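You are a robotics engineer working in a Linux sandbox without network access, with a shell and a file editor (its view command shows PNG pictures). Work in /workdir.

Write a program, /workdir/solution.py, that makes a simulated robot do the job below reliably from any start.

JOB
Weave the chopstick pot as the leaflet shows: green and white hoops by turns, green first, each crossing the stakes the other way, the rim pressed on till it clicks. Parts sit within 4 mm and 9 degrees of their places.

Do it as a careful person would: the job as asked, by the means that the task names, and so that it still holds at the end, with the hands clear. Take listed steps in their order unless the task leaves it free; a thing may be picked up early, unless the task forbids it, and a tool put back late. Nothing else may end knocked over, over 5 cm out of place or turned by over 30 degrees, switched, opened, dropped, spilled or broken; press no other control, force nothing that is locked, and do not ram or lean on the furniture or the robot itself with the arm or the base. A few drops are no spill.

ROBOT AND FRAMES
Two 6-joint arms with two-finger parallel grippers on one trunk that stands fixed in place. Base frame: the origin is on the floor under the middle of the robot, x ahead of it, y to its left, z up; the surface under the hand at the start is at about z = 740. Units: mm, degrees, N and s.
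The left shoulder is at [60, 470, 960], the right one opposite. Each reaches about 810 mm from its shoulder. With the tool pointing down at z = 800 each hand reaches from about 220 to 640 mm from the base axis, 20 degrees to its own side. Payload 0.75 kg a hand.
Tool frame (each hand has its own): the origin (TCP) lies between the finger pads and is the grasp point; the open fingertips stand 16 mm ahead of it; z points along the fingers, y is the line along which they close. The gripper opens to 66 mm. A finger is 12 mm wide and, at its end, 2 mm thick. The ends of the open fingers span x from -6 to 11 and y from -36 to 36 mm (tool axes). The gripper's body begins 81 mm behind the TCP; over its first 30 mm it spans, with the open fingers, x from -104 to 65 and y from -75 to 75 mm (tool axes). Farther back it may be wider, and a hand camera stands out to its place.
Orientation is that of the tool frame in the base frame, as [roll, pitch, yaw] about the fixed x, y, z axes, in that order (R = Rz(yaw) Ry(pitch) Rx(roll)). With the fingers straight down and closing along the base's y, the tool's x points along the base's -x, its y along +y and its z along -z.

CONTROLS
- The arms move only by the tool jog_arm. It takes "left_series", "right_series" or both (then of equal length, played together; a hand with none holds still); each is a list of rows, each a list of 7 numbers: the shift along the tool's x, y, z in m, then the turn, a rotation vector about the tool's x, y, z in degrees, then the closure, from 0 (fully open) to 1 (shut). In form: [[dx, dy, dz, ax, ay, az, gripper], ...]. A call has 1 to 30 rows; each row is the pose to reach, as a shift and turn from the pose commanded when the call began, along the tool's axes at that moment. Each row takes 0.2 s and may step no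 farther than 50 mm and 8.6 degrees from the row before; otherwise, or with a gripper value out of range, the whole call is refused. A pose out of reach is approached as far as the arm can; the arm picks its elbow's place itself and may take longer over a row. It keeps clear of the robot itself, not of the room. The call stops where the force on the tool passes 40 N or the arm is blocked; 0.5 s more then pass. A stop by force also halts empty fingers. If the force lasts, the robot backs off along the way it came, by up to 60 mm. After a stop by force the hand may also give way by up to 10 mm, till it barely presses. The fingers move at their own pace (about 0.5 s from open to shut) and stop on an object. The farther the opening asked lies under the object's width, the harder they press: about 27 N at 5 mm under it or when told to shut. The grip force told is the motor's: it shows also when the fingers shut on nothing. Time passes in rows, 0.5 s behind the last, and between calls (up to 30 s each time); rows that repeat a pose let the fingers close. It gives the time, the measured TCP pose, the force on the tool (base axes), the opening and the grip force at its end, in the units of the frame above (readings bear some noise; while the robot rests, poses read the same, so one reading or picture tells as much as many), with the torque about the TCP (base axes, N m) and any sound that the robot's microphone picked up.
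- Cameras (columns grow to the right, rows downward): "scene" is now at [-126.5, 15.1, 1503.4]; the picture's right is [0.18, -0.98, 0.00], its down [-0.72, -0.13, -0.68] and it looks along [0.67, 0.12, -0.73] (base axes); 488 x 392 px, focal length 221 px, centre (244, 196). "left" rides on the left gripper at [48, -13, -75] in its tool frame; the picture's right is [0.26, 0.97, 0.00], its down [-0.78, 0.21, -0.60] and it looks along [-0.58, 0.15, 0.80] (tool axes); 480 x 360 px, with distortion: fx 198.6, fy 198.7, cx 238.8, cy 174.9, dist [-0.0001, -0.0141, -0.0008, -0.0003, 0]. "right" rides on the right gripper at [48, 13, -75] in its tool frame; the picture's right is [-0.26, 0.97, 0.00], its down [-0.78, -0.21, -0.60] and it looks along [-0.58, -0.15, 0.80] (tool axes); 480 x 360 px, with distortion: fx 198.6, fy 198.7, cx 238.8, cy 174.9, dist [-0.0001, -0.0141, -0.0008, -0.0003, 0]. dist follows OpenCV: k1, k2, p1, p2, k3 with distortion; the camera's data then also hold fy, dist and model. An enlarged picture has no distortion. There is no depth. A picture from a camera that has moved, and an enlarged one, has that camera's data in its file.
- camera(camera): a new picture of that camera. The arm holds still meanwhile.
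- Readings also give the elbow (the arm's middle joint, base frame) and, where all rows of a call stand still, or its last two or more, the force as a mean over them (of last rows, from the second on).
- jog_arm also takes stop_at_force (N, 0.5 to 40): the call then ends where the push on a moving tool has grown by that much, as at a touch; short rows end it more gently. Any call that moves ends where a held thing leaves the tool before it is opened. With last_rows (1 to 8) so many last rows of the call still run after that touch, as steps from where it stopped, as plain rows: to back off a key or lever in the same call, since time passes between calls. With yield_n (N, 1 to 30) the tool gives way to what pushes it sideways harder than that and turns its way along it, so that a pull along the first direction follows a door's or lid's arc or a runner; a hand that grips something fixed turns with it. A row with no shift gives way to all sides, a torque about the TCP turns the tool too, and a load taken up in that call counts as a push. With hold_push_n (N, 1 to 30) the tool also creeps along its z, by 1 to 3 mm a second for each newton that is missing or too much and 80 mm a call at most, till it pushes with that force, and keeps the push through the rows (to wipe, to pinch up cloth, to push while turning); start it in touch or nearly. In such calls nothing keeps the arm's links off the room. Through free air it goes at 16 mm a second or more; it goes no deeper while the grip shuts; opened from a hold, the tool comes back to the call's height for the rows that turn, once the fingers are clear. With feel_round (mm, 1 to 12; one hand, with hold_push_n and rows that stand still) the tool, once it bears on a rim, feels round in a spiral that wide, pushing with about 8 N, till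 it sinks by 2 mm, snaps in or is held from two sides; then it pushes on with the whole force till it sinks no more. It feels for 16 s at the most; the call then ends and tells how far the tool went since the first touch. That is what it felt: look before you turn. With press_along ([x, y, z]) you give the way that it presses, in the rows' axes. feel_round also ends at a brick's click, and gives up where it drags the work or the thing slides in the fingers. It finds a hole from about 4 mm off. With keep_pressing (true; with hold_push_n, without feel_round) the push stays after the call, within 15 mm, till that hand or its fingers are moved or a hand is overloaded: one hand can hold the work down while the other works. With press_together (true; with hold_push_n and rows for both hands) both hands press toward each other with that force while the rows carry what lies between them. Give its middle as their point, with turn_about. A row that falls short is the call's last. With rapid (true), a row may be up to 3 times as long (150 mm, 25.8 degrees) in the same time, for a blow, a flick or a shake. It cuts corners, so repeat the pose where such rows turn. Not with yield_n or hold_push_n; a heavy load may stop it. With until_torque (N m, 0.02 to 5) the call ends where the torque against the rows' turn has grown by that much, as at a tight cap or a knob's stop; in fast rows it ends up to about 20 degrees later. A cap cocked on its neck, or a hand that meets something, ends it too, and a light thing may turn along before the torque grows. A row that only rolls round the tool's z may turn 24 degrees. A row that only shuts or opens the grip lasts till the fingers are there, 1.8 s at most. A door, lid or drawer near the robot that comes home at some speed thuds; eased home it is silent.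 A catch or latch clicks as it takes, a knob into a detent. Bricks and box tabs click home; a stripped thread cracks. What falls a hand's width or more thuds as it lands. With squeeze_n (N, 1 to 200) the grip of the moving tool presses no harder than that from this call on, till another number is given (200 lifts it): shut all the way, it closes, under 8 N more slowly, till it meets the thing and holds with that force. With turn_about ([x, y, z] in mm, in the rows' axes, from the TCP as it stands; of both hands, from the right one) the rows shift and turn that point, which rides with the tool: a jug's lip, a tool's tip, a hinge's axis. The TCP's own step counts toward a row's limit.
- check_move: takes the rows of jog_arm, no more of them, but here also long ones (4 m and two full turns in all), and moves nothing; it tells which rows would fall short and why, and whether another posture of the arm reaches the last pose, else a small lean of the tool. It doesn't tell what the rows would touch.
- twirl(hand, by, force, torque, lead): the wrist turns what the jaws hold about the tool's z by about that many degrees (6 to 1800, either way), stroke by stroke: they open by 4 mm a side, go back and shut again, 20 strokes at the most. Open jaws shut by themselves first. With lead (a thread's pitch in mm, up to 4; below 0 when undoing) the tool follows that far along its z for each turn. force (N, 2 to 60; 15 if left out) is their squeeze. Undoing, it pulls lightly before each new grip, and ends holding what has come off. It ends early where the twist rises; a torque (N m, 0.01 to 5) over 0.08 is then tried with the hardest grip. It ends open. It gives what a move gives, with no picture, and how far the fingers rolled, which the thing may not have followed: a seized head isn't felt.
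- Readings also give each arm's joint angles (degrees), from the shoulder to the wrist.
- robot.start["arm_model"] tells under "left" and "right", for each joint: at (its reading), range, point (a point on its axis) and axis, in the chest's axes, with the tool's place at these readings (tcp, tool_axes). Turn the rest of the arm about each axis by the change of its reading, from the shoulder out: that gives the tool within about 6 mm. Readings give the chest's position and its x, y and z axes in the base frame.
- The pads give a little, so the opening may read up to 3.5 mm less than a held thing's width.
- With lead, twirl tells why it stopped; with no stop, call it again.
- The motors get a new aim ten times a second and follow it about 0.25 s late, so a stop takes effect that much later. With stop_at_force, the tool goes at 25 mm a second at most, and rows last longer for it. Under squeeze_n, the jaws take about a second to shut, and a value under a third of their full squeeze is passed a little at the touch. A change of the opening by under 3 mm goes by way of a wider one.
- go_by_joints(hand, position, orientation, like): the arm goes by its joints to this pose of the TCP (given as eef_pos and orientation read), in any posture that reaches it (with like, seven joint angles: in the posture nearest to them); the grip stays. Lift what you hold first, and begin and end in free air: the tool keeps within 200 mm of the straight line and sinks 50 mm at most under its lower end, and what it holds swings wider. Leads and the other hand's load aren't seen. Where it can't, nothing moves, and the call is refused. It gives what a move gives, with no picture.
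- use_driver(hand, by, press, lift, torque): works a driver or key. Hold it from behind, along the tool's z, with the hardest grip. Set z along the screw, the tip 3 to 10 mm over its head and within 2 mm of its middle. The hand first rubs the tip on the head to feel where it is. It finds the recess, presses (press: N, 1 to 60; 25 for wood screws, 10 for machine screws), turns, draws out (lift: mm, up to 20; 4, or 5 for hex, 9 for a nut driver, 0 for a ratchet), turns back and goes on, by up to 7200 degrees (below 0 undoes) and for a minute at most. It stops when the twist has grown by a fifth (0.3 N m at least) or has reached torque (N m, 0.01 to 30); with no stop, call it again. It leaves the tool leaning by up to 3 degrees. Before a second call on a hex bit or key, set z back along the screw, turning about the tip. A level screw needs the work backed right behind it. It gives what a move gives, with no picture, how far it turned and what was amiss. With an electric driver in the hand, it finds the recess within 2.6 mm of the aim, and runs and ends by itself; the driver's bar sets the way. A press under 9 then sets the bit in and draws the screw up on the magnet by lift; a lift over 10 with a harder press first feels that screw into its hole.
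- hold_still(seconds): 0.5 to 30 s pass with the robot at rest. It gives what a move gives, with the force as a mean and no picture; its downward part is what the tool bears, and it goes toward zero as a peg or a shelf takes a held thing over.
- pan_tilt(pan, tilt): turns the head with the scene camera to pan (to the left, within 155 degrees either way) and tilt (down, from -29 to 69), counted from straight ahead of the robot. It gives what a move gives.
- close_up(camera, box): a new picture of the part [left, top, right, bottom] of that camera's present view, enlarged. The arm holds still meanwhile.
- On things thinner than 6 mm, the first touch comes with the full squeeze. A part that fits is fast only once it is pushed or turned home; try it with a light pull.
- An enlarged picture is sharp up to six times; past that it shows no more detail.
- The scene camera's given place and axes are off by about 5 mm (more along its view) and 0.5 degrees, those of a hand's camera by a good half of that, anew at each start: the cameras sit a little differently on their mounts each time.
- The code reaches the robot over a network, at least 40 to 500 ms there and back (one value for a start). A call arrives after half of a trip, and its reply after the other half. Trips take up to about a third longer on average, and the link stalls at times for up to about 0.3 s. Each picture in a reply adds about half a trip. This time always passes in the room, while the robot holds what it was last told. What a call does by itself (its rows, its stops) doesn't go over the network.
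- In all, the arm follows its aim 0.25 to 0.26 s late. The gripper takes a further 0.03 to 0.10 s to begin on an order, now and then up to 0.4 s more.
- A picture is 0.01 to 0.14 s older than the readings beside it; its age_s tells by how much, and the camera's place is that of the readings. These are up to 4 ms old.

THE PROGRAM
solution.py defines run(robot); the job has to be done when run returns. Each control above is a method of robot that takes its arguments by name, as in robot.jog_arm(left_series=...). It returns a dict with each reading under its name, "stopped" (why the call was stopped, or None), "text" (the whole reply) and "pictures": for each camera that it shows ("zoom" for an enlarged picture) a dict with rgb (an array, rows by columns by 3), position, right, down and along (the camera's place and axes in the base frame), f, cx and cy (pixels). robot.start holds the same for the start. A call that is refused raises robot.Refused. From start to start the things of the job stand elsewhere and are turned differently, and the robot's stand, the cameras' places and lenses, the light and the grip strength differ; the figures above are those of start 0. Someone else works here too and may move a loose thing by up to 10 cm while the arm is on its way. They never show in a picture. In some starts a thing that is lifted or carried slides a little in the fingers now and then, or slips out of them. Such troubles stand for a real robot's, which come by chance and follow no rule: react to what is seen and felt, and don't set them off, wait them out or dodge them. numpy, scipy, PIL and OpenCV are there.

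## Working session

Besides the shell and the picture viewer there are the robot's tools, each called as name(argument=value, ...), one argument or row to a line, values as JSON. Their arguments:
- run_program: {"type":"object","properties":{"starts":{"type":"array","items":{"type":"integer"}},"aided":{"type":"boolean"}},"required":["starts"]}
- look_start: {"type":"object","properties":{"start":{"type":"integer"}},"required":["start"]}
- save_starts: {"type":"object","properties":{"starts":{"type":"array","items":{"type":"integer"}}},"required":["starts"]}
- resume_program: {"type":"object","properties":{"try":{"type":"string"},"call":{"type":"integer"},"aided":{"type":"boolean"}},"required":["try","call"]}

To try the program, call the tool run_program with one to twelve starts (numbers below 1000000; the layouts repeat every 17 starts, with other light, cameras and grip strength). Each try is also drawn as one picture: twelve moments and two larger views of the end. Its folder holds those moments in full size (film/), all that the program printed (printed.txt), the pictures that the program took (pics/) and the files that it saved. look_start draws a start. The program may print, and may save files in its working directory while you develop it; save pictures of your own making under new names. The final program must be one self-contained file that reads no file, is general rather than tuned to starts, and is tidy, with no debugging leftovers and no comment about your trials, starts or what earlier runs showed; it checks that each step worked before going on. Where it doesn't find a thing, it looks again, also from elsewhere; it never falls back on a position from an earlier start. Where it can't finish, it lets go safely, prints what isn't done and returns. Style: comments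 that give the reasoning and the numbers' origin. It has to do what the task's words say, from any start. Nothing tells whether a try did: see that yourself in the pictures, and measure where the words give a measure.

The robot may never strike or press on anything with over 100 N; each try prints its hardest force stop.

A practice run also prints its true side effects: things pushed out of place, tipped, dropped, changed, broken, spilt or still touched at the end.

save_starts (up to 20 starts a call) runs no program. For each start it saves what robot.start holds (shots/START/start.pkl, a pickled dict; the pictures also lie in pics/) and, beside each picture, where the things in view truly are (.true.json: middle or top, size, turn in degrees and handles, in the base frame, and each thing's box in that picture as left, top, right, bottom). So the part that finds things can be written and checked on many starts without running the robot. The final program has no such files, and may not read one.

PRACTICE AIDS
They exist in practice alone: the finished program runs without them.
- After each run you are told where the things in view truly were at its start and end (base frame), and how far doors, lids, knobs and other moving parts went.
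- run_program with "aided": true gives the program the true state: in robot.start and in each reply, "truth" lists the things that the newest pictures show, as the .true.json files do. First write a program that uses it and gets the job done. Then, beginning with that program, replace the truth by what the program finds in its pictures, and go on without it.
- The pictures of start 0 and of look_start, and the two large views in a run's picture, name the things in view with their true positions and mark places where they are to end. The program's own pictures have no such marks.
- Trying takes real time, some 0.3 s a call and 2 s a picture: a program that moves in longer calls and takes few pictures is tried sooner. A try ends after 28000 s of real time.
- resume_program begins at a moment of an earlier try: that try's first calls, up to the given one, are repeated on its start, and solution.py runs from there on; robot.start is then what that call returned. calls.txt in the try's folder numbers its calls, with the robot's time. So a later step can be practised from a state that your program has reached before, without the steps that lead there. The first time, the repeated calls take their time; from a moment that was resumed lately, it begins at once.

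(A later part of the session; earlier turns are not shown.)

```bash
cd /workdir; sed -n 520,1010p src/e_job.py
```

```text
        """(cost, slot, turn) for a stake so held. Far slots come first, so no stake stands in the way in."""
        arm, pot, solids = self.left, self.pot, self.solids()
        options = []
        for k, turn in itertools.product(set(range(8)) - pot.filled, (0, 180)):
            T = pot.pose @ pot.seat(k) @ spin(turn) @ inv(hold)
            # A stake between the camera and the slot hides it.
            camera, mouth = (T @ self.left.mount)[:2, 3], (pot.pose @ pot.slots[k])[:2, 3]
            hidden = sum(off_line((pot.pose @ pot.slots[j])[:2, 3], mouth, camera) < 9 for j in pot.filled)
            cost = self.strain(arm, T, Stake.opening, solids, least=1.5, lift=45) + 15 * hidden
            options.append((cost - arm.distance(pot.pose @ pot.slots[k]), k, turn))
        return min(options)

    def see_top(self, arm, T):
        view = arm.look(app(T, np.vstack([box(14, 14, 5), box(14, 14, -35)])))
        seen = Stake.measure_top(view, T); rec('top', view, T=seen.pose, kind='Stake', share=seen.share); log('    top', six(inv(T) @ seen.pose), round(seen.share, 2))  #D
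        return Stake.measure_top(view, T)

    def take_stake(self):
        """The nearest comes first, so no stake stands in the way out."""
        arm, rack, solids = self.left, self.rack, self.solids(but=self.rack)
        if not rack.filled:
            raise Trouble('no stake is left in the rack')
        k = min(rack.filled, key=lambda k: arm.distance(rack.pose @ rack.seat(k)))
        cost, G = min(((self.strain(arm, rack.pose @ rack.seat(k) @ G, Stake.opening, solids) + self.best_slot(inv(G))[0], G)
                       for G in Stake.grips), key=lambda option: option[0])
        # A hand that leans by over 10 degrees tends to jam the stake in its slot, so the rack had better come nearer.
        if (cost == np.inf or tilt(G) < 170) and apart(rack.pose, self.berth) > 15 and self.rack_grip()[0] < np.inf:
            return self.slide_rack()
        cheapest([(cost,)], 'grip a stake')
        self.attempt = rack.pose @ rack.seat(k) @ G
        log('take stake', k, 'lean', 180 - tilt(G), 10, arm.joints(self.attempt))  #D
        self.use(arm, rack)
        arm.set_jaws(66)
        arm.travel(arm.within(raised(self.attempt, 45)))
        self.see(arm, rack)
        top = rack.pose @ rack.seat(k)
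        seen = self.see_top(arm, top)
        # Against another stake it doesn't show, but the open jaws allow for its sway.
        if seen.share > .6:
            top[:3, 3] += np.clip(seen.pose - top, -5, 5)[:3, 3]
        T = top @ G
        arm.set_jaws(Stake.opening)
        arm.move(raised(T, 28), step=15)
        arm.trim(raised(T, 28))
        arm.move(T, step=10)
        hold = inv(arm.tool) @ top
        log('  at', six(G @ hold))  #D
        arm.grip(0)
        if arm.opening < Stake.least_opening:
            arm.grip(Stake.opening)
            raise Lost('the fingers missed the stake', rack)
        # The pads centre it and square it.
        arm.held, arm.hold, arm.release = Stake(k), pose((hold - inv(G))[:3, 3] * [1, 0, 1]) @ inv(G), Stake.opening
        rack.filled.remove(k)
        arm.move(raised(T, 35), step=10, free=False)
        log('  lifted', arm.opening)  #D
        self.check_grip(arm)

    def poise(self, goal, point, near, height, see_pot):
        """Hovers so that a point of the held thing will land within near of where goal() has it.

        The gears have play that the readings don't show, so only a picture after the last move counts.
        Returns where it will land.
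        """
        arm = self.left
        for count in range(8):
            arm.trim(goal(), point, near, height)
            see_pot()
            aside, above = arm.miss(goal(), point)
            log('     poised', aside, above)  #D
            if norm(aside) < (1.2 + .1 * count) * near and abs(above - height) < 3:
                return aside
        raise Trouble(f'the {arm.held.name} cannot be brought over its place')

    def plant(self):
        """Sets the held stake into a slot, which takes it from 1.1 mm off at most.

        The stake bends rather than slides, so after a miss it is lifted and aimed anew.
        """
        arm, pot = self.left, self.pot
        cost, k, turn = self.best_slot(arm.hold)
        cheapest([(cost,)], 'reach a slot')
        log('plant', k, turn)  #D
        if self.drift is None:
            # The arm gives outward as it sinks.
            self.drift = -.8 * way(arm.bearing(pot.pose))[:2]

        def goal(height, aside=(0, 0)):
            """The tool's pose with the stake's end that high over the slot's mouth."""
            return pose([*aside, 0]) @ pot.pose @ pot.slots[k] @ level((0, 0), Stake.length + height, turn) @ inv(arm.hold)

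        def end():
            return app(arm.tool @ arm.hold, Stake.end) - (pot.pose @ pot.slots[k])[:3, 3]

        self.attempt = goal(-pot.depth)
        self.use(arm, pot)
        arm.travel(arm.within(raised(goal(0), arm.cruise - goal(0)[2, 3])))
        self.check_grip(arm)
        self.see(arm, pot)
        arm.travel(goal(14))
        self.see_held(arm)
        self.see(arm, pot)
        for _ in range(8):
            point = app(arm.hold, Stake.end)
            aimed = self.poise(lambda: goal(0, -self.drift), point, .7, 7, lambda: self.see(arm, pot)) - self.drift
            # The foot's top stops it at 0; the bevel of the mouth holds it at -2, till it is pushed harder.
            for depth in (8, 12):
                arm.sink(point, end()[2] + depth)
                self.see(arm, pot)
                log('   sunk', end(), 'aimed', aimed, 'drift', self.drift, arm.force)  #D
                if not -3.5 < end()[2] < -1.3:
                    break
            if end()[2] < -3:
                arm.move(goal(2 - pot.depth), step=5, free=False)
                log('   in', end(), arm.force)  #D
                if end()[2] < -10:
                    break
            if self.see_held(arm):
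                # The end lies where the camera's ray through it meets the top of the foot.
                ray = app(arm.tool @ arm.hold, Stake.end) - (arm.tool @ arm.mount)[:3, 3]
                landed = (end() - ray * end()[2] / ray[2])[:2]
                self.drift += .5 * np.clip(landed - aimed - self.drift, -3, 3)
                log('   blocked', end(), 'landed', landed)  #D
            arm.move(goal(12), step=8, free=False)
            self.check_grip(arm)
            self.see_held(arm)
        else:
            raise Trouble('the stake does not find its slot')
        for force in (10, 18):
            arm.press(force)
            log('   pressed', force, end(), arm.force)  #D
        if end()[2] > -15:
            raise Trouble('the stake does not go home')
        self.let_go(arm)
        pot.filled.add(k)
        if not self.confirm(lambda view: self.see_top(arm, pot.pose @ pot.seat(k)), .5):
            pot.filled.remove(k)
            raise Trouble('the stake does not stand in its slot')

    def check_grip(self, arm):
        if arm.opening < arm.held.least_opening:
            raise Slip(f'the {arm.held.name} is not in the fingers')

    def let_go(self, arm):
        arm.held = None
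        arm.grip(arm.release)
        arm.move(arm.within(raised(arm.tool, 40)), step=12, free=False)

    # ---- the rings

    def take_next_ring(self):
        """Takes the handiest one; if even that is awkward (a cost over 50), it may first be brought nearer."""
        rings = [ring for ring in self.rings if type(ring) is WEAVE[len(self.pot.rings)]]
        # One that fell may lie on another.
        rings = [ring for ring in rings if ring.fallen] or rings
        options = []
        for ring in rings:
            cost, G, hold = self.weaving_grip(ring, ring.pose)
            options.append((cost, self.take_ring, ring, self.left, G, hold, False))
        if min(option[0] for option in options) > 50:
            ring = min(rings, key=lambda ring: self.left.distance(ring.pose))
            options += self.ferries(ring)
            # The rim's wall is wide enough to press on; dragging it counts as much as a plain ferry.
            for arm in self.arms if isinstance(ring, Rim) else ():
                cost, goal, T, opening, _ = self.plan_drag(ring, arm)
                options.append((cost + 60, self.drag, ring, arm, goal, T, opening))
        log('  options', [round(option[0], 0) for option in options])  #D
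        act, *details = cheapest(options, f'take a {rings[0].name}')
        act(*details)

    def take_ring(self, ring, arm, G, hold, ferrying):
        log('take', ring.name, arm.name, ferrying, 'lean', 180 - tilt(G), arm.joints(ring.pose @ G))  #D
        if not self.approach(arm, ring, G, ring.opening, 70):
            return
        arm.move(raised(ring.pose @ G, ring.bite + 11), step=20)
        self.see(arm, ring)
        T = ring.pose @ G
        arm.trim(raised(T, ring.bite + 8))
        arm.move(T, step=8)
        log('  at', six(inv(arm.tool) @ T))  #D
        # Stretched out, the arm may stop 3 mm short; by the next time it has learnt that.
        for _ in range(2):
            if arm.miss(T, TIP)[1] > 1.5:
                arm.move(raised(T, 10), step=8)
                arm.move(T, step=8)
                log('  at', six(inv(arm.tool) @ T))  #D
        # The pads centre it along their closing axis.
        arm.hold, arm.release = pose((inv(arm.tool) @ T)[:3, 3] * [1, 0, 1]) @ hold, ring.wall + 8
        arm.grip(0)
        arm.held, self.ferrying, ring.fallen = ring, ferrying, False
        self.rings.remove(ring)
        arm.move(arm.within(raised(T, 45)), step=15, free=False)
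        self.check_grip(arm)
        if not self.see_held(arm):
            if ring.find(arm.look(ring.around(45)), ring.pose, 30):
                raise Slip(f'the fingers missed the {ring.name}')
            self.check_ring(arm)

    def check_ring(self, arm):
        """A ring that isn't seen may yet hang askew in the fingers, so they open only at the table."""
        self.check_grip(arm)
        if not self.see_held(arm):
            raise Trouble(f'the {arm.held.name} is not seen in the fingers')

    def lay_down(self, arm):
        ring = arm.held
        place, = cheapest([self.best_place(arm, ring, arm.hold)], f'lay the {ring.name} down')
        log('lay down', six(place))  #D
        T = place @ inv(arm.hold)
        self.use(arm)
        arm.travel(arm.within(raised(T, 80)))
        arm.move(raised(T, 10), step=20)
        arm.move(T, step=5, free=False)
        log('  down', six(inv(T) @ arm.tool), arm.force)  #D
        ring.pose, ring.errors = level((arm.tool @ arm.hold)[:2, 3], ring.top, heading(place[:3, 0])), {}
        self.rings.append(ring)
        self.let_go(arm)
        self.see(arm, ring)

    def topple(self, ring):
        """Tips a ring off its edge with the shut fingertips, toward free table.

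        They come down 40 mm before it, to 17 mm under a hoop's top, and go on till they are 25 mm past it.
        """
        middle, axis = ring.middle, way(heading(ring.pose[:3, 2]))[:2]
        solids, others, options = self.solids(), self.solids(but=ring), []
        for arm, push, turn, lean in itertools.product(self.arms, (axis, -axis), (0, 45, -45), range(0, -41, -10)):
            start, end = (grip_at(level(middle + far * push, TABLE + 55, arm.bearing(ring.pose)), 0, turn, lean) for far in (-40, 25))
            landing = middle + ring.radius * push
            room = min(thing.room(landing) for thing in self.things if thing is not ring) - ring.radius
            risk = max(0, 10 - room) + norm(self.places - landing).min()
            options.append((self.strain(arm, start, 0, solids) + self.strain(arm, end, 0, others) + risk, arm, start, end))
        arm, start, end = cheapest(options, f'tip the {ring.name} over')
        log('topple', arm.name, middle, start[:3, 3], end[:3, 3], 180 - tilt(start))  #D
        self.approach(arm, ring, inv(ring.pose) @ start, 66, 70)
        shift = level(ring.middle - middle, 0)
        arm.set_jaws(0)
        arm.move(*(arm.within(shift @ T) for T in (start, end, raised(end, 35))), step=8, free=False)
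        ring.pose = level(arm.tool[:2, 3], ring.top)
        self.seek(ring)

    def weave(self):
        """Threads the held ring over the tips of the stakes, which take it from 2.4 mm off at most."""
        arm, pot, ring = self.left, self.pot, self.left.held
        n, solids = len(pot.rings), self.solids(but=pot)

        def goal(gap, turn):
            return pot.pose @ level((0, 0), pot.tips + ring.height + gap, turn) @ inv(arm.hold)

        def gaps():
            """Heights over the tips all round the ring's lower edge."""
            return app(inv(pot.pose) @ arm.tool @ arm.hold, circle(38, -ring.height, 8))[:, 2] - pot.tips

        def see_pot():
            if isinstance(ring, Hoop):
                self.see(arm, pot)
            else:
                pot.pose = pot.measure_past_rim(self.look(arm, pot.around(10)), in_full).pose

        def offset():  #D
            return six(inv(goal(0, turn) @ arm.hold) @ arm.tool @ arm.hold)  #D

        arm.heard = ''
        turn, = cheapest([(self.strain(arm, goal(0, turn), arm.release, solids, lift=25), turn)
                          for turn in range(45 * n, 45 * n + 360, max(ring.period, 30))], 'reach the pot')
        self.attempt = goal(0, turn)
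        log('weave', n, ring.name, turn, arm.joints(goal(0, turn)), 'side', arm.hold[:3, 3])  #D
        self.use(arm, pot)
        arm.travel(self.lookout(goal(ring.hover + 7, turn)))
        for _ in range(4):
            self.see(arm, pot)
            in_full = pot.pose
            arm.move(goal(ring.hover + 7, turn), step=8 if isinstance(ring, Hoop) else 15, free=False)
            self.check_ring(arm)
            see_pot()
            point = app(arm.hold, [0, 0, -ring.height])
            self.poise(lambda: goal(0, turn), point, .8, ring.hover, see_pot)
            log('   poised', offset())  #D
            for depth in (5, 8):
                arm.sink(point, gaps().mean() + depth)
                log('   down', offset(), arm.force)  #D
                if isinstance(ring, Hoop):
                    see_pot()
                seen = self.see_held(arm)
                log('   seen', offset(), gaps().min(), gaps().max())  #D
                # A tip in the way stops the hand, or tilts the ring in the fingers.
                if self.clicked or not seen or gaps().max() < -2.5 or np.ptp(gaps()) > 3.5:
                    break
            over = seen and gaps().max() < -2.5 and np.ptp(gaps()) < 4.5
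            over = over and not SPOIL(self, point)  #D
            if over or not self.lift_off(goal(ring.hover + 7, turn)):
                break
        else:
            raise Trouble(f'the {ring.name} does not go over the stakes')
        if isinstance(ring, Hoop):
            arm.sink(point, max(3, gaps().mean() + 12))
        log('   deep', offset(), arm.force)  #D
        self.count_on(ring)
        self.let_go(arm)

    def lookout(self, T):
        """From a pose over the pot, one that shows it in full; for that the rim is held 85 mm to its side."""
        arm = self.left
        return arm.within(raised(T, 14) @ pose([0, 85 * np.sign(arm.hold[1, 3]) * isinstance(arm.held, Rim), 0]))

    def lift_off(self, T):
        """Lifts the held ring off the stakes to pose T, and goes on to the lookout. Returns whether it came off.

        The rim may go home while it is still in the fingers. If the pot then comes along, it is set back.
        """
        arm, start = self.left, self.left.tool
        if self.clicked:
            return False
        arm.move(T, self.lookout(T), step=8, free=False)
        if self.clicked or isinstance(arm.held, Rim) and self.pot_hangs():
            arm.move(T, start, step=8, free=False)
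            log('   set back', six(inv(start) @ arm.tool), arm.force)  #D
            return False
        return True

    def pot_hangs(self):
        """Of a foot that hangs under the held rim, half of the outline is found, or more; by chance, a fifth."""
        rim = self.left.tool @ self.left.hold
        view = self.look(self.left, app(rim, circle(70, -self.pot.tips, 12)))
        seen = self.pot.measure_under(view, rim); rec('hangs', view, T=seen.pose, m=Pot.edge, share=seen.share); log('   hangs', seen.share)  #D
        return self.pot.measure_under(view, rim).share > .35

    def count_on(self, ring):
        self.pot.rings.append(ring)
        if isinstance(ring, Hoop):
            self.loose = heading(app(inv(self.pot.pose) @ self.left.tool, TIP))

    def settle(self):
        """A hoop slides down to its place by itself. If it has jammed askew, it is tamped, first where it was held."""
        pot, gap = self.pot, 22.5 + self.loose - self.loose % 45
        self.use(self.left, pot)
        for turn in (None, 0, 90, -90, 180):
            if turn is not None:
                self.tamp(gap + turn)
            # In its place two thirds of its outline are found, or more; askew, a half at most.
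            if self.confirm(pot.measure_hoop, .6):
                self.loose = None
                return
        ring, self.loose = pot.rings[-1], None
        ring.pose, ring.fallen = pot.pose, True
        if self.find_near(ring):
            self.rings.append(pot.rings.pop())
        else:
            # It hasn't fallen off, so the next ring may yet bring it down.
            self.unseen.append(len(pot.rings))

    def tamp(self, gap):
        """Lowers the shut fingertips between two stakes. They fit in there by 15 mm, and stop short of a hoop in its place."""
        arm, pot = self.left, self.pot
        hold = spin(gap) @ pose([38, 0, max(pot.tips - 15, pot.last_place[2, 3] + 2)])
        G = min((grip_at(hold, 0, turn, 0) for turn in (0, 180)), key=lambda G: abs(arm.joints(pot.pose @ G)[5]))
        log('tamp', gap, arm.joints(pot.pose @ G))  #D
        if arm.reaches(raised(pot.pose @ G, 45)):
            arm.set_jaws(0)
            arm.travel(raised(pot.pose @ G, 45))
            self.see(arm, pot)
            arm.move(raised(pot.pose @ G, 28), step=12)
            arm.trim(raised(pot.pose @ G, 28))
            arm.move(pot.pose @ G, step=5, free=False)
            log('  tamped', six(inv(pot.pose @ G) @ arm.tool), arm.force)  #D
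            arm.move(raised(pot.pose @ G, 45), step=12, free=False)

    def press_rim(self):
        """Presses across the rim with the open fingertips, in the middle and to either side, harder by steps, till it clicks."""
        arm, pot = self.left, self.pot
        self.use(arm, pot)
        # Till it clicks it sits 3 mm above its place.
        top = upright(raised(pot.pose @ pot.last_place, 3))

        def hand(ahead):
            touch = level(top[:2, 3], top[2, 3], arm.bearing(top)) @ pose([ahead, 0, 0])
            poses = [grip_at(touch, 0, 0, lean) for lean in range(0, -31, -5)]
            return next((T for T in poses if arm.reaches(raised(T, 25))), poses[-1])

        arm.set_jaws(66)
        arm.travel(raised(hand(0), 25))
        top = self.see_rim(top)
        for force, ahead in itertools.product((10, 16, 22), (0, 12, -12)):
            if self.clicked:
                break
            arm.touch(hand(ahead), force)
            log('  press', force, ahead, six(inv(hand(ahead)) @ arm.tool), arm.force, arm.heard[-20:])  #D
            arm.move(raised(hand(ahead), 25), step=8, free=False)
            top = self.see_rim(top)
        if not self.clicked:
            self.lift_rim(top)
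            raise Trouble('the rim has not clicked')
        for turn in (0, 60):  #D
            arm.travel(arm.vantage(pot.pose @ pose([0, 0, 70]), 260, turn, lean=-35))  #D
            rec('woven', arm.look(pot.around(20)), thing=copy.deepcopy(pot))  #D
        self.done = True

    def see_rim(self, top):
        view = self.left.look(app(top, circle(55, 0)))
        seen = self.pot.rings[-1].measure(view, upright(top))
        rec('rim', view, T=seen.pose, kind='Rim', share=seen.share); log('  rim', six(inv(upright(top)) @ seen.pose), seen.share)  #D
        if seen.share < .5 or tilt(seen.pose) > 12:
            raise Lost('the rim is not where it was', self.pot)
        return seen.pose @ spin(heading((inv(seen.pose) @ top)[:3, 0]))

    def lift_rim(self, top):
        """A rim that won't click may have a tip beside its groove, so it is set on anew.

        The fingers take it midway between two stakes, so that they can't catch such a tip.
        """
        arm, rim, solids = self.left, self.pot.rings[-1], self.solids(but=self.pot)
        G, = cheapest([(self.strain(arm, top @ G, rim.opening, solids) + risk, G)
                       for lean in (0, -8) for risk, G, _ in rim.grips(rim.holds[1::2], lean)], 'grip the rim')
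        log('lift rim', arm.joints(top @ G), inv(G)[:3, 3])  #D
        arm.set_jaws(rim.opening)
        arm.travel(raised(top @ G, 35))
        T = self.see_rim(top) @ G
        arm.trim(raised(T, rim.bite + 8))
        arm.move(T, step=5, free=False)
        log('  at', six(inv(arm.tool) @ T))  #D
        arm.grip(0)
        arm.held, arm.hold, arm.release, self.ferrying = self.pot.rings.pop(), inv(G), rim.wall + 8, False
        if self.lift_off(raised(T, 30)):
            self.check_ring(arm)
        else:
            self.count_on(rim)
            self.let_go(arm)

    @property
    def clicked(self):
        return len(self.pot.rings) >= 8 and any(sound in self.left.heard for sound in ('click', 'snap'))

    # ---- the end

    def put_down(self, arm):
        """Frees the hand at the table, on the place with the most room that the arm reaches."""
        room = np.min([thing.room(self.places) for thing in self.things], 0)
        height = Stake.length if isinstance(arm.held, Stake) else arm.held.height
        for xy in self.places[np.argsort(-room)]:
            T = level(xy, TABLE + height)
            T = T @ spin(arm.bearing(T) - heading(arm.hold[0, :2])) @ inv(arm.hold)
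            if arm.reaches(T):
                arm.travel(raised(T, 15))
                arm.move(T, step=5, free=False)
                return self.let_go(arm)

    def finish(self):
        self.busy.recover()
        for arm in self.arms:
            if arm.held:
                self.use(arm)
                self.put_down(arm)
        self.busy.park()

    def report(self):
        doubts = ''.join(f' Hoop {n} was not seen in its place.' for n in self.unseen)
        if self.home is not None:
            doubts += ' The rack is not back in its place.'
        if self.done:
            return 'The pot is woven, and its rim has clicked.' + doubts
        stakes, hoops = 8 - len(self.pot.filled), max(0, 8 - len(self.pot.rings))
        return f'Not done: {stakes} stakes and {hoops} hoops are missing, and the rim is not pressed on.' + doubts


def run(robot):
    job = Job(robot)  #F
    job = make(robot)  #D
    # The most parts that have been on the pot; the steps taken since then, and those that failed.
    most = steps = troubles = 0
    while not job.done and steps < 60 and troubles < 8:
        try:
            checkpoint(job)  #D
            job.step()
        except (Trouble, robot.Refused) as trouble:
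            log('TROUBLE', trouble)  #D
            print(f'Trying again: {trouble}.')
            job.heed(trouble)
            troubles += 1
        steps += 1
        if job.progress > most:
            most, job.failed = job.progress, []
            steps = troubles = 0
    try:
        job.finish()
    except (Trouble, robot.Refused) as trouble:
        print(f'The hands are not clear: {trouble}.')
    print(job.report())
```

```bash
cd /workdir; cat dev/drops.py; cat dev/tail.py; cat /tmp/sb.py
```

```text
def run(robot):
    job=make(robot); rng=np.random.default_rng(int(robot.start['left_eef_pos'][0]*10))
    def attempt(f,*a):
        try: f(*a)
        except (Trouble,robot.Refused) as t: log('TROUBLE',t); print('   ',t); job.heed(t); return 1
        return 0
    def tidy():
        bad=0
        for _ in range(30):
            if bad>=6: return False
            if job.shaken or not job.ready or job.sought or not job.surveyed or any(a.held for a in job.arms): bad+=attempt(job.step)
            elif any(on_edge(t.pose) for t in job.things): print('    topple'); bad+=attempt(job.step)
            elif any(r.fallen for r in job.rings): print('    lift askew'); bad+=attempt(job.clear_away,[r for r in job.rings if r.fallen][0])
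            else: job.failed=[]; return True
    def take(kinds,only=None):
        for i in rng.permutation(len(job.rings)):
            ring=job.rings[i]
            if type(ring) not in kinds: continue
            for arm in [only] if only else sorted(job.arms,key=lambda a:a.distance(ring.pose))[:1]:
                cost,G,hold=job.best_grip(arm,ring,ring.pose,ring.holds,[0] if only else [0,-12])
                if cost<45:
                    attempt(job.take_ring,ring,arm,G,hold,True)
                    return arm if arm.held and not job.shaken else None
    def hands(arm,xy,z):
        T=level(xy,z); T=T@spin(arm.bearing(T)-heading(arm.hold[0,:2])); return T@inv(arm.hold)
    def stand():
        arm=take([White],job.right)
        if not arm: return
        opts=[]
        for xy in job.places[rng.permutation(len(job.places))]:
            if not 330<norm(xy-arm.shoulder[:2])<520 or min(t.room(xy) for t in job.things)<50: continue
            for da in (90,-90,70,-70,110,-110):
                for roll in (85,-85):
                    T=pose([*xy,TABLE+72+14],rot([0,0,arm.bearing(level(xy,0))+da+90])@rot([roll,0,0])@down(0))
                    q=arm.joints(T)
                    if (T@arm.hold)[2,3]<T[2,3] and abs(q[3])<86 and 20<q[4]<95 and abs(q[5])<150 and q[1]<75 and norm(arm.wrist(T))<590 and job.rack.room((arm.wrist(T)+arm.shoulder)[:2])>150 and job.rack.room(xy)>130: opts.append(T)
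            if opts: break
        if not opts: print('    no pose'); return
        T=opts[0]; arm.travel(hands(arm,T[:2,3],1000))
        def go(*Ts,n=12):
            qs=[arm.q]+[arm.joints(X) for X in Ts]; arm.follow([a+(b-a)*t for a,b in zip(qs,qs[1:]) for t in np.linspace(0,1,n+1)[1:]],free=False)
        up=arm.tool; go(raised(T,130),raised(T,60),T); arm.grip(14); arm.grip(26); arm.grip(40); B=T@pose([0,0,-45]); go(B,raised(B,130),up)
        job.heed(Slip('stood')); return T[:2,3].round()
    def lean():
        arm=take([White,Green,Green,Rim][rng.integers(4):][:1])
        if not arm: return
        for xy in job.places[rng.permutation(len(job.places))]:
            T=hands(arm,xy,TABLE+14+20)
            if 2<min(r.room(xy) for r in job.rings)<25 and job.rack.room(xy)>120 and job.pot.room(xy)>50 and arm.reaches(T) and arm.reaches(raised(T,40)) and xy[1]<520:
                arm.travel(T); arm.grip(arm.release); arm.move(raised(T,40),free=False); n=arm.held.name; job.heed(Slip('leant')); return n,xy
    def drop():
        arm=take([White,Green])
        if not arm: return
        for xy in job.places[rng.permutation(len(job.places))]:
            T=hands(arm,xy,950)@pose(R=rot([rng.uniform(20,45)*np.sign(arm.hold[1,3]),0,0]))
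            if job.rack.room(xy)>130 and 350<xy[0]<500 and -200<xy[1]<420 and arm.reaches(T):
                arm.travel(T); arm.grip(25); n=arm.held.name; job.heed(Slip('dropped')); return n,xy
    try:
        tidy()
        for f in (stand,lean,drop,stand,lean,drop,lean):
            log('=== TRIAL',f.__name__); c=CALLS[0]; out=[]
            attempt(lambda:out.append(f())); print(c,f.__name__,out)
            if not tidy(): print('GAVE UP'); break
        job.finish()
    except Exception: print(traceback.format_exc()[-900:])
_run=run
def run(robot):
    try: _run(robot)
    except Enough: pass
    except Exception: log(traceback.format_exc()); print(traceback.format_exc()[-600:])
    print('calls',CALLS[0],'time',NOW[0])
exec(open('/workdir/dev/show.py').read().split("if __name__")[0])
TR={2:((487,-235),60,116),3:((480,-165),58,104),4:((468,-161),72,148),16:((450,-135),58,108)}
for s in map(int,sys.argv[1:]):
    xy,a,b=TR[s]; tr=[]; fp=[]; done=[]
    for d in load(f'039_start{s}'):
        if d['tag'] not in ('over','seek','refind') or not a<=d['call']<=b or (d['tag']=='over' and d['spot'][1,3]>160): continue
        if any(abs(d['pose']-P).max()<3 for P in done): continue
        done.append(d['pose']); v=mk(d); r=White(True); near=d.get('spot',d.get('T0'))
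        S=[r.measure(v,T) for T in r.guesses(v,near,dict(over=230,seek=125,refind=40)[d['tag']]) if on_edge(T)]
        f=lambda x:'%s%d:%d/%.2f/%.1f/z%d'%(d['tag'][0],d['call'],np.degrees(np.arcsin(abs(unit(app(inv(x.pose),v.place))[2]))),x.share,x.shown,app(x.pose,r.shape.corners)[:,2].min()-740)
        T=[x for x in S if norm(x.pose[:2,3]-xy)<50]
        if T: tr.append(f(best_of(T)))
        fp+=[f(x) for x in S if norm(x.pose[:2,3]-xy)>=50 and x.share>.55 and x.shown>.3]
    print(s,'TRUE',*tr); print(s,'FALSE',*fp)
```

```bash
cd /workdir; cat src/c_arm.py
```

```text
# ---------------------------------------------------------------- arms

# Links, from robot.start["arm_model"]: shoulder to elbow, elbow to wrist, wrist to TCP.
UPPER, FORE, HAND = 305.9, 300., 199.8
# The middle of the fingertips. This and the finger's shape are from the hand cameras' pictures.
TIP = np.array([3., 0, 16])
# Their corner on the camera's side, which touches first when the hand leans out.
HEEL = np.array([7.9, 0, 16])
# A finger: corners (x, y from its pad outward, z) of the wedge and of the knuckle behind it.
FINGER = [np.array([[x, y, z] for xs, ys, z in part for x in xs for y in ys], float) for part in (
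    [((-3, 9), (-.5, 4), 17), ((-25, 19), (-.5, 25), -34)],
    [((-40, 19), (0, 25), -34), ((-45, 28), (5, 27), -43), ((-45, 28), (5, 30), -62)])]
# The edges of its outline: the back, the end and the lower side.
FINGER_EDGES = np.vstack([line([7.9, 3.3, 16], [13.7, 15.1, -12], 14), line([-1.65, .35, 16], [7.9, .35, 16], 12),
                          line([-11.6, 3, -12], [-1.65, .35, 16], 14)])
# Corners of the gripper's body, from the task's figures, and of its camera.
BODY = np.array([[x, side * y, z] for x, y, z in ((-104, 75, -81), (65, 75, -81), (80, 35, -56)) for side in (-1, 1)], float)
TABLE = 740
# x and z of the front edge of the robot's own deck, from check_move.
DECK = 160, 890
SHOULDER = np.eye(6)[1]


def clearance(T, opening, points):
    """How far the hand at pose T stays off these points, and its body off the table and the robot's own deck."""
    x, y, z = app(inv(T), points).T
    half = opening / 2
    behind, ahead, aside = (np.interp(z, [-81, -80, -56, -55, -35, -34, 17], sizes) for sizes in (
        [104, 45, 45, 45, 45, 25, 3], [80, 80, 80, 28, 28, 19, 9], [75, *[half + 30] * 4, half + 25, half + 4]))
    body = app(T, BODY)
    return min(np.max([-behind - x, x - ahead, abs(y) - aside, z - 17], 0).min(), body[:, 2].min() - TABLE,
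               np.maximum(body[:, 0] - DECK[0], body[:, 2] - DECK[1]).min())


class Arm:
    """One arm with its camera, made to go where it is told to within a millimetre.

    Joints are counted as waist, shoulder, elbow, roll, wrist and spin. Two things stand
    between a command and the tool. Friction leaves each joint behind its aim by an amount
    that depends on the way it last moved (lag); the aims are led by that much. And the
    readings are off by some degrees (errors); pictures of level things show by how much.
    """

    def __init__(self, robot, name):
        self.robot, self.name = robot, name
        self.side = 1 if name == 'left' else -1
        self.shoulder = np.array([60, 470 * self.side, 960.])
        # The camera's told place and the told pose differ by up to a millimetre; skew makes them agree.
        self.heard, self.skew = '', np.zeros(6)
        self.read(robot.start)
        self.aim, self.closure = self.forward(self.q), 0.
        first = View(robot.start['pictures'][name])
        self.lens = first.f, first.centre
        self.mount = self.told_mount = inv(self.aim) @ first.pose
        # Reading minus aim after moving up (first row) and down; refined with every move.
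        self.lag = np.array([[-.15, -.2, 0, -.15, -.2, -.3], [.15, 2., .85, .15, .1, .3]])
        # The six joints' errors, and x, y and yaw of the thing in view; the task tells of 2 to 6 degrees.
        self.errors, self.doubt = np.zeros(9), np.diag([1.5, 1.5, 1.5, 3, 3, 3, 0, 0, 0]) ** 2
        self.keep_errors()
        # What the fingers hold, its pose in the tool's frame, and the opening that lets it go.
        self.held = self.hold = self.release = None

    # ---- kinematics

    def forward(self, q):
        upper = rot([0, 0, q[0]]) @ rot([0, q[1], 0])
        fore = upper @ rot([0, q[2], 0])
        tool = fore @ rot([0, 0, q[3]]) @ rot([0, q[4], 0]) @ rot([0, 0, q[5]])
        return pose(self.shoulder + UPPER * upper[:, 2] + FORE * fore[:, 2] + HAND * tool[:, 2], tool)

    def wrist(self, T):
        return T[:3, 3] - HAND * T[:3, 2] - self.shoulder

    def backward(self, T):
        """Joints for a pose; one out of reach gives the stretched arm."""
        w = self.wrist(T)
        d = np.clip(norm(w), 50, UPPER + FORE - .01)
        shoulder = np.degrees(np.arctan2(norm(w[:2]), w[2])
                              - np.arccos((UPPER ** 2 + d * d - FORE ** 2) / (2 * UPPER * d)))
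        elbow = np.degrees(np.arccos((d * d - UPPER ** 2 - FORE ** 2) / (2 * UPPER * FORE)))
        rest = (rot([0, 0, heading(w)]) @ rot([0, shoulder + elbow, 0])).T @ T[:3, :3]
        return np.r_[heading(w), shoulder, elbow, Rotation.from_matrix(rest).as_euler('ZYZ', degrees=True)]

    def joints(self, T):
        return self.backward(T) - self.errors[:6]

    @property
    def tool(self):
        return self.forward(self.q + self.errors[:6])

    @property
    def cruise(self):
        """Height of the TCP on its way: the fingertips and what they hold clear the stakes by 20 mm."""
        return 1062 if isinstance(self.held, Stake) else 955

    def reaches(self, T, spare=10):
        """Whether a pose is within reach, with a bend left in the elbow and room in the joints.

        The shoulder's range ends at 81 degrees (its reading counts 11 less), and the aims lead by up to 3.
        """
        q, w = self.joints(T), self.wrist(T)
        return (norm(w[:2]) > 150 and norm(w) < UPPER + FORE - spare
                and q[1] < 78 and abs(q[3]) < 80 and 12 < q[4] < 120 and abs(q[5]) < 160)

    def within(self, T):
        """The pose, drawn toward the shoulder as far as it takes to be in reach."""
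        w = self.wrist(T)
        over = norm(w[:2]) - np.sqrt((UPPER + FORE - 10) ** 2 - w[2] ** 2)
        return pose(max(over, 0) * way(heading(-w))) @ T

    def distance(self, T):
        return norm(T[:2, 3] - self.shoulder[:2])

    def bearing(self, T):
        """Direction from a place toward the shoulder: the tool's yaw with no spin."""
        return heading(self.shoulder[:2] - T[:2, 3])

    # ---- seeing

    def camera(self, q, errors):
        return self.forward(q + errors[:6]) @ self.mount

    def vantage(self, T, distance, turn=0, lean=5):
        """The steepest pose from which the camera sees a place in front of the fingers."""
        sight = self.mount[:3, 3] + distance * unit(np.array([-.22, 0, 1]))
        turned = [down(self.bearing(T), a) @ rot([0, 0, turn]) for a in range(lean, -50, -5)]
        poses = [pose(T[:3, 3] - R @ sight, R) for R in turned]
        poses = [raised(X, max(0, self.cruise - X[2, 3])) for X in poses]
        return next((X for X in poses if self.reaches(X, 15)), self.within(poses[len(poses) // 2]))

    def look(self, points, fingers=False):
        """The closest enlargement that shows these points; the fingers are left out of it."""
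        f, centre = self.lens
        c = app(inv(self.camera(self.q, self.errors)), np.reshape(points, (-1, 3)))
        size = np.array([480, 360])
        uv = np.clip(centre + f * c[:, :2] / np.maximum(c[:, 2:], 1), 0, size)
        half = size * np.clip((np.ptp(uv, axis=0) / size).max(), 1 / 6, .99) / 2
        middle = np.clip((uv.min(0) + uv.max(0)) / 2, half, size - half)
        reply = self.robot.close_up(camera=self.name, box=np.r_[middle - half, middle + half].tolist())
        view = View(reply['pictures']['zoom'])
        # A hand that bears on something may have crept on since the last reading, and made it click.
        self.heard += reply.get('heard') or ''
        view.q = self.backward(view.pose @ inv(self.told_mount))
        self.skew, self.q = self.skew + (view.q - self.q) * self.settled, view.q
        view.pose, view.tool = self.camera(self.q, self.errors), self.tool
        return view if fingers else view.behind(app(view.tool, (part + [0, self.opening / 2, 0]) * [1, side, 1])
                                                for side in (-1, 1) for part in FINGER)

    def find_mount(self):
        """The camera sits some millimetres off its told place; the fingers show by how much."""
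        one = FINGER_EDGES + [0, self.opening / 2, 0, 0, 0, 0]
        marks = np.vstack([one, one * [1, -1, 1, -1, 1, -1]])
        view = self.look(app(self.tool, marks[:, :3] * [1.5, 1.2, 1]), fingers=True)
        model = [(view, lambda T, view: marks, np.array([0, 1., 0, 0]))]
        rough = scan(model, [view.tool @ pose([0, 0, z]) for z in range(-8, 9, 2)], nudges((9, .8), (9, .8)), .6)
        seen = fit(model, rough, (4, 4, 4, .05, .05, .1))
        rec('mount', view, T=seen.pose, m=marks); log('mount', self.name, six(inv(view.tool) @ seen.pose), seen.share)  #D
        if seen.share > .7:
            self.mount = inv(seen.pose) @ view.tool @ self.mount
        return seen.share > .7

    def calibrate(self, view, seen, height, again=False):
        """Refines the errors (Kalman filter) from a level thing of known height.

        The errors change a little with posture, so each new thing starts from the base ones;
        again tells that it is the thing last seen, and hasn't moved. Returns its new pose.
        """
        relative = inv(view.pose) @ seen.pose
        if not again:
            self.errors = self.base[0].copy()
            T = self.camera(view.q, self.errors) @ relative
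            self.errors[6:] = *T[:2, 3], heading(T[:3, 0])
            self.doubt = self.base[1] + np.diag([.2] * 6 + [300, 300, 100]) ** 2

        def gaps(x):
            return six(inv(level(x[6:], height, x[8])) @ self.camera(view.q, x) @ relative)

        # What constant errors leave unexplained between near postures: .5 mm and .25 degrees.
        x, noise = self.errors, seen.doubt + np.diag([.5, .5, .5, .25, .25, .25]) ** 2
        for _ in range(2):
            gap, slopes = slope_of(gaps, x)
            gain = self.doubt @ slopes.T @ np.linalg.inv(slopes @ self.doubt @ slopes.T + noise)
            x = self.errors - gain @ (gap + slopes @ (self.errors - x))
        self.errors, self.doubt = x, self.doubt - gain @ slopes @ self.doubt
        return self.camera(view.q, x) @ relative

    def keep_errors(self):
        self.base = self.errors, np.pad(self.doubt[:6, :6], (0, 3))

    # ---- moving

    def read(self, reply):
        R = Rotation.from_euler('xyz', reply[self.name + '_orientation'], degrees=True).as_matrix()
        self.q, self.settled = self.backward(pose(reply[self.name + '_eef_pos'], R)) + self.skew, False
        self.force = np.array(reply[self.name + '_contact_force'])
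        self.opening = reply[self.name + '_gripper_width']
        self.heard += reply.get('heard') or ''
        self.reply = reply

    def rise(self):
        """Goes up by the one control that takes a pose outright; from then on the aim is known."""
        self.aim = self.within(raised(self.forward(self.q), max(5, 1025 - self.tool[2, 3])))
        angles = Rotation.from_matrix(self.aim[:3, :3]).as_euler('xyz', degrees=True)
        self.read(self.robot.go_by_joints(hand=self.name, position=self.aim[:3, 3].tolist(), orientation=angles.tolist(),
                                          like=list(self.reply[self.name + '_joint angles'])))
        log('rise', self.name, self.q - self.backward(self.aim))  #D

    def recover(self):
        """Gets clear of the table, and sure of the aim again, which a stop leaves in doubt."""
        self.move(self.tool, *self.lane(self.tool, max(1020, self.cruise)), step=15, free=False)
        self.rise()

    def send(self, aims):
        """Plays joint aims as rows of jog_arm. Returns whether it ran to the end."""
        poses, last = [], self.backward(self.aim)
        for q in aims:
            step = six(inv(self.forward(last)) @ self.forward(q))
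            count = int(max(norm(step[:3]) / 46, norm(step[3:]) / 8)) + 1
            poses += [self.forward(last + (q - last) * (i + 1) / count) for i in range(count)]
            last = q
        for i in range(0, len(poses), 30):
            rows = [[*(six(inv(self.aim) @ T) * ([.001] * 3 + [1] * 3)).tolist(), self.closure]
                    for T in poses[i:i + 30]]
            self.read(self.robot.jog_arm(**{self.name + '_series': rows}))
            self.aim = poses[i:i + 30][-1]
            note(self)  #D
            if self.reply['stopped'] or 'out of reach' in self.reply['text']:
                self.aim = self.forward(self.q)
                if self.held and 'left the tool' in self.reply['text']:
                    raise Slip(f'the {self.held.name} has slipped from the fingers')
                return False
        return True

    def follow(self, path, free=True):
        """Goes through joint readings, leading each joint by its lag.

        In free air it learns the lag, and a stop is a trouble.
        """
        path = np.array([self.q, *path])
        sense = np.sign(np.diff(path, axis=0)) * (np.ptp(path, axis=0) > .03)
        lead = sense * (self.lag[1] - self.lag[0]) / 2 - self.lag.mean(0)
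        done = self.send([path[0] + lead[0], *(path[1:] + lead), path[-1] + lead[-1]])
        if free:
            if not done:
                raise Trouble(f'the {self.name} arm was stopped: {self.reply["stopped"]}')
            rec('mv', kind='move', aim=path[-1] + lead[-1], q=self.q, sense=sense[-1], target=path[-1], arm=self.name)  #D
            miss = np.clip(self.q - path[-1], -1, 1)
            self.lag += miss * np.where(sense[-1] > 0, [[.4], [.2]], [[.2], [.4]]) * abs(sense[-1])

    def between(self, A, B, step):
        """Joint readings along the straight way from A to B, easing in and out."""
        first, last = self.joints(A), self.joints(B)
        count = int(1.3 * max(norm(B[:3, 3] - A[:3, 3]) / step, norm(last - first) / 7)) + 1
        path = []
        for t in np.arange(1, count + 1) / count:
            t = .5 * t + .25 - .25 * np.cos(np.pi * t)
            z = unit(A[:3, 2] * (1 - t) + B[:3, 2] * t)
            x = unit(np.cross([0, 1, 0], z))
            wrist = self.shoulder + self.wrist(A) * (1 - t) + self.wrist(B) * t
            q = self.joints(pose(wrist + HAND * z, np.c_[x, np.cross(z, x), z]))
            path.append(np.r_[q[:5], first[5] * (1 - t) + last[5] * t])
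        return path

    def move(self, *poses, step=35, free=True):
        poses = [self.tool, *poses]
        self.follow([q for A, B in zip(poses, poses[1:]) for q in self.between(A, B, step)], free)

    def lane(self, T, height):
        """The way from a pose up to a height."""
        rise = height - T[2, 3]
        return [self.within(raised(T, rise * t)) for t in (.4, 1) if rise > 5]

    def travel(self, T):
        """Up, across and down, so that nothing on the table is in the way."""
        self.move(*self.lane(self.tool, self.cruise), *self.lane(T, self.cruise)[::-1], T)

    def park(self):
        self.travel(pose([330, 470 * self.side, max(1020, self.cruise)], down(180)))

    def swing(self, point, depth):
        """Where a point (base frame) gets as the shoulder alone lowers it by depth, and the joints' change."""
        arm = point - self.shoulder
        reach = norm(arm[:2])
        return point + depth * np.r_[arm[:2] * arm[2] / reach ** 2, -1], SHOULDER * np.degrees(depth / reach)

    def miss(self, T, point):
        """Where a point (tool frame) would land if it sank now, and its height; both from where pose T has it."""
        now, goal = app(self.tool, point), app(T, point)
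        return (self.swing(now, now[2] - goal[2])[0] - goal)[:2], now[2] - goal[2]

    def trim(self, T, point=TIP, near=1.2, height=0, tries=5):
        """Brings a point (tool frame) to where pose T has it, or to where it can sink there from that height.

        On small steps the joints stick and then jump by 3 mm. A dying wobble leaves each in the middle
        of its play instead, with a scatter of .6 mm; the shoulder comes from above, as it will go on.
        Returns whether it got within near.
        """
        target = self.joints(T) - self.swing(app(T, point), height)[1]
        for _ in range(tries):
            sag, play = self.lag.mean(0), (self.lag[1] - self.lag[0]) / 2
            wobble = np.array([(play + size) * sense for size, sense in zip(
                (.5, .4, .3, .2, .1, 0, 0, 0), (-1, 1, -1, 1, -1, 1, 0, 0))])
            wobble[:, 1] = play[1] * np.array([-1, -1, -1, 1, 1, 1, 1, 1]) - [.9, .9, .9, .9, .45, 0, 0, 0]
            if not self.send(target - sag + wobble):
                raise Trouble(f'the {self.name} arm was stopped: {self.reply["stopped"]}')
            self.lag, self.settled = self.lag + .5 * np.clip(self.q - target, -1, 1), True
            aside, above = self.miss(T, point)
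            log('      trim', aside, above - height, self.q - target); rec('mv', kind='trim', aim=target - sag, q=self.q, arm=self.name)  #D
            if norm(aside) < near and abs(above - height) < 2:
                return True
        return False

    def sink(self, point, depth):
        """Lowers a point (tool frame) by the shoulder alone, which strays least from its way."""
        change = self.swing(app(self.tool, point), depth)[1]
        aim = self.backward(self.aim)
        aim[1] = self.q[1] - self.lag[0, 1]
        self.send([aim + change * t for t in [*np.linspace(0, 1, int(depth / 3.5) + 2)[1:], 1]])

    def load(self, force, q):
        """How far the joints' aims must lead for the fingertips to press down with a force.

        Shoulder and elbow give by 1 degree for 5.6 N m. A lower aim for the tool would push sideways too.
        """
        lever = slope_of(lambda q: app(self.forward(q), TIP), q)[1][2] * 180 / np.pi / 1000
        return -force * lever / 5.6 * [0, 1, 1, 0, 0, 0]

    def press(self, force):
        self.follow([self.q + self.load(force, self.q) * t for t in (.3, .6, 1, 1.001, 1.002)], free=False)

    def touch(self, T, force):
        """Sets the fingertips down from 10 mm above a pose, and presses with a force."""
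        self.move(raised(T, 10), step=12)
        self.trim(raised(T, 10), near=1.5)
        self.move(raised(T, -2), step=4, free=False)
        self.press(force)

    def set_jaws(self, opening):
        """The opening that the jaws take during the next move."""
        self.closure = float(np.clip(1 - opening / 66, 0, 1))

    def grip(self, opening):
        self.set_jaws(opening)
        self.send([self.q - self.lag.mean(0)] * 4)
```

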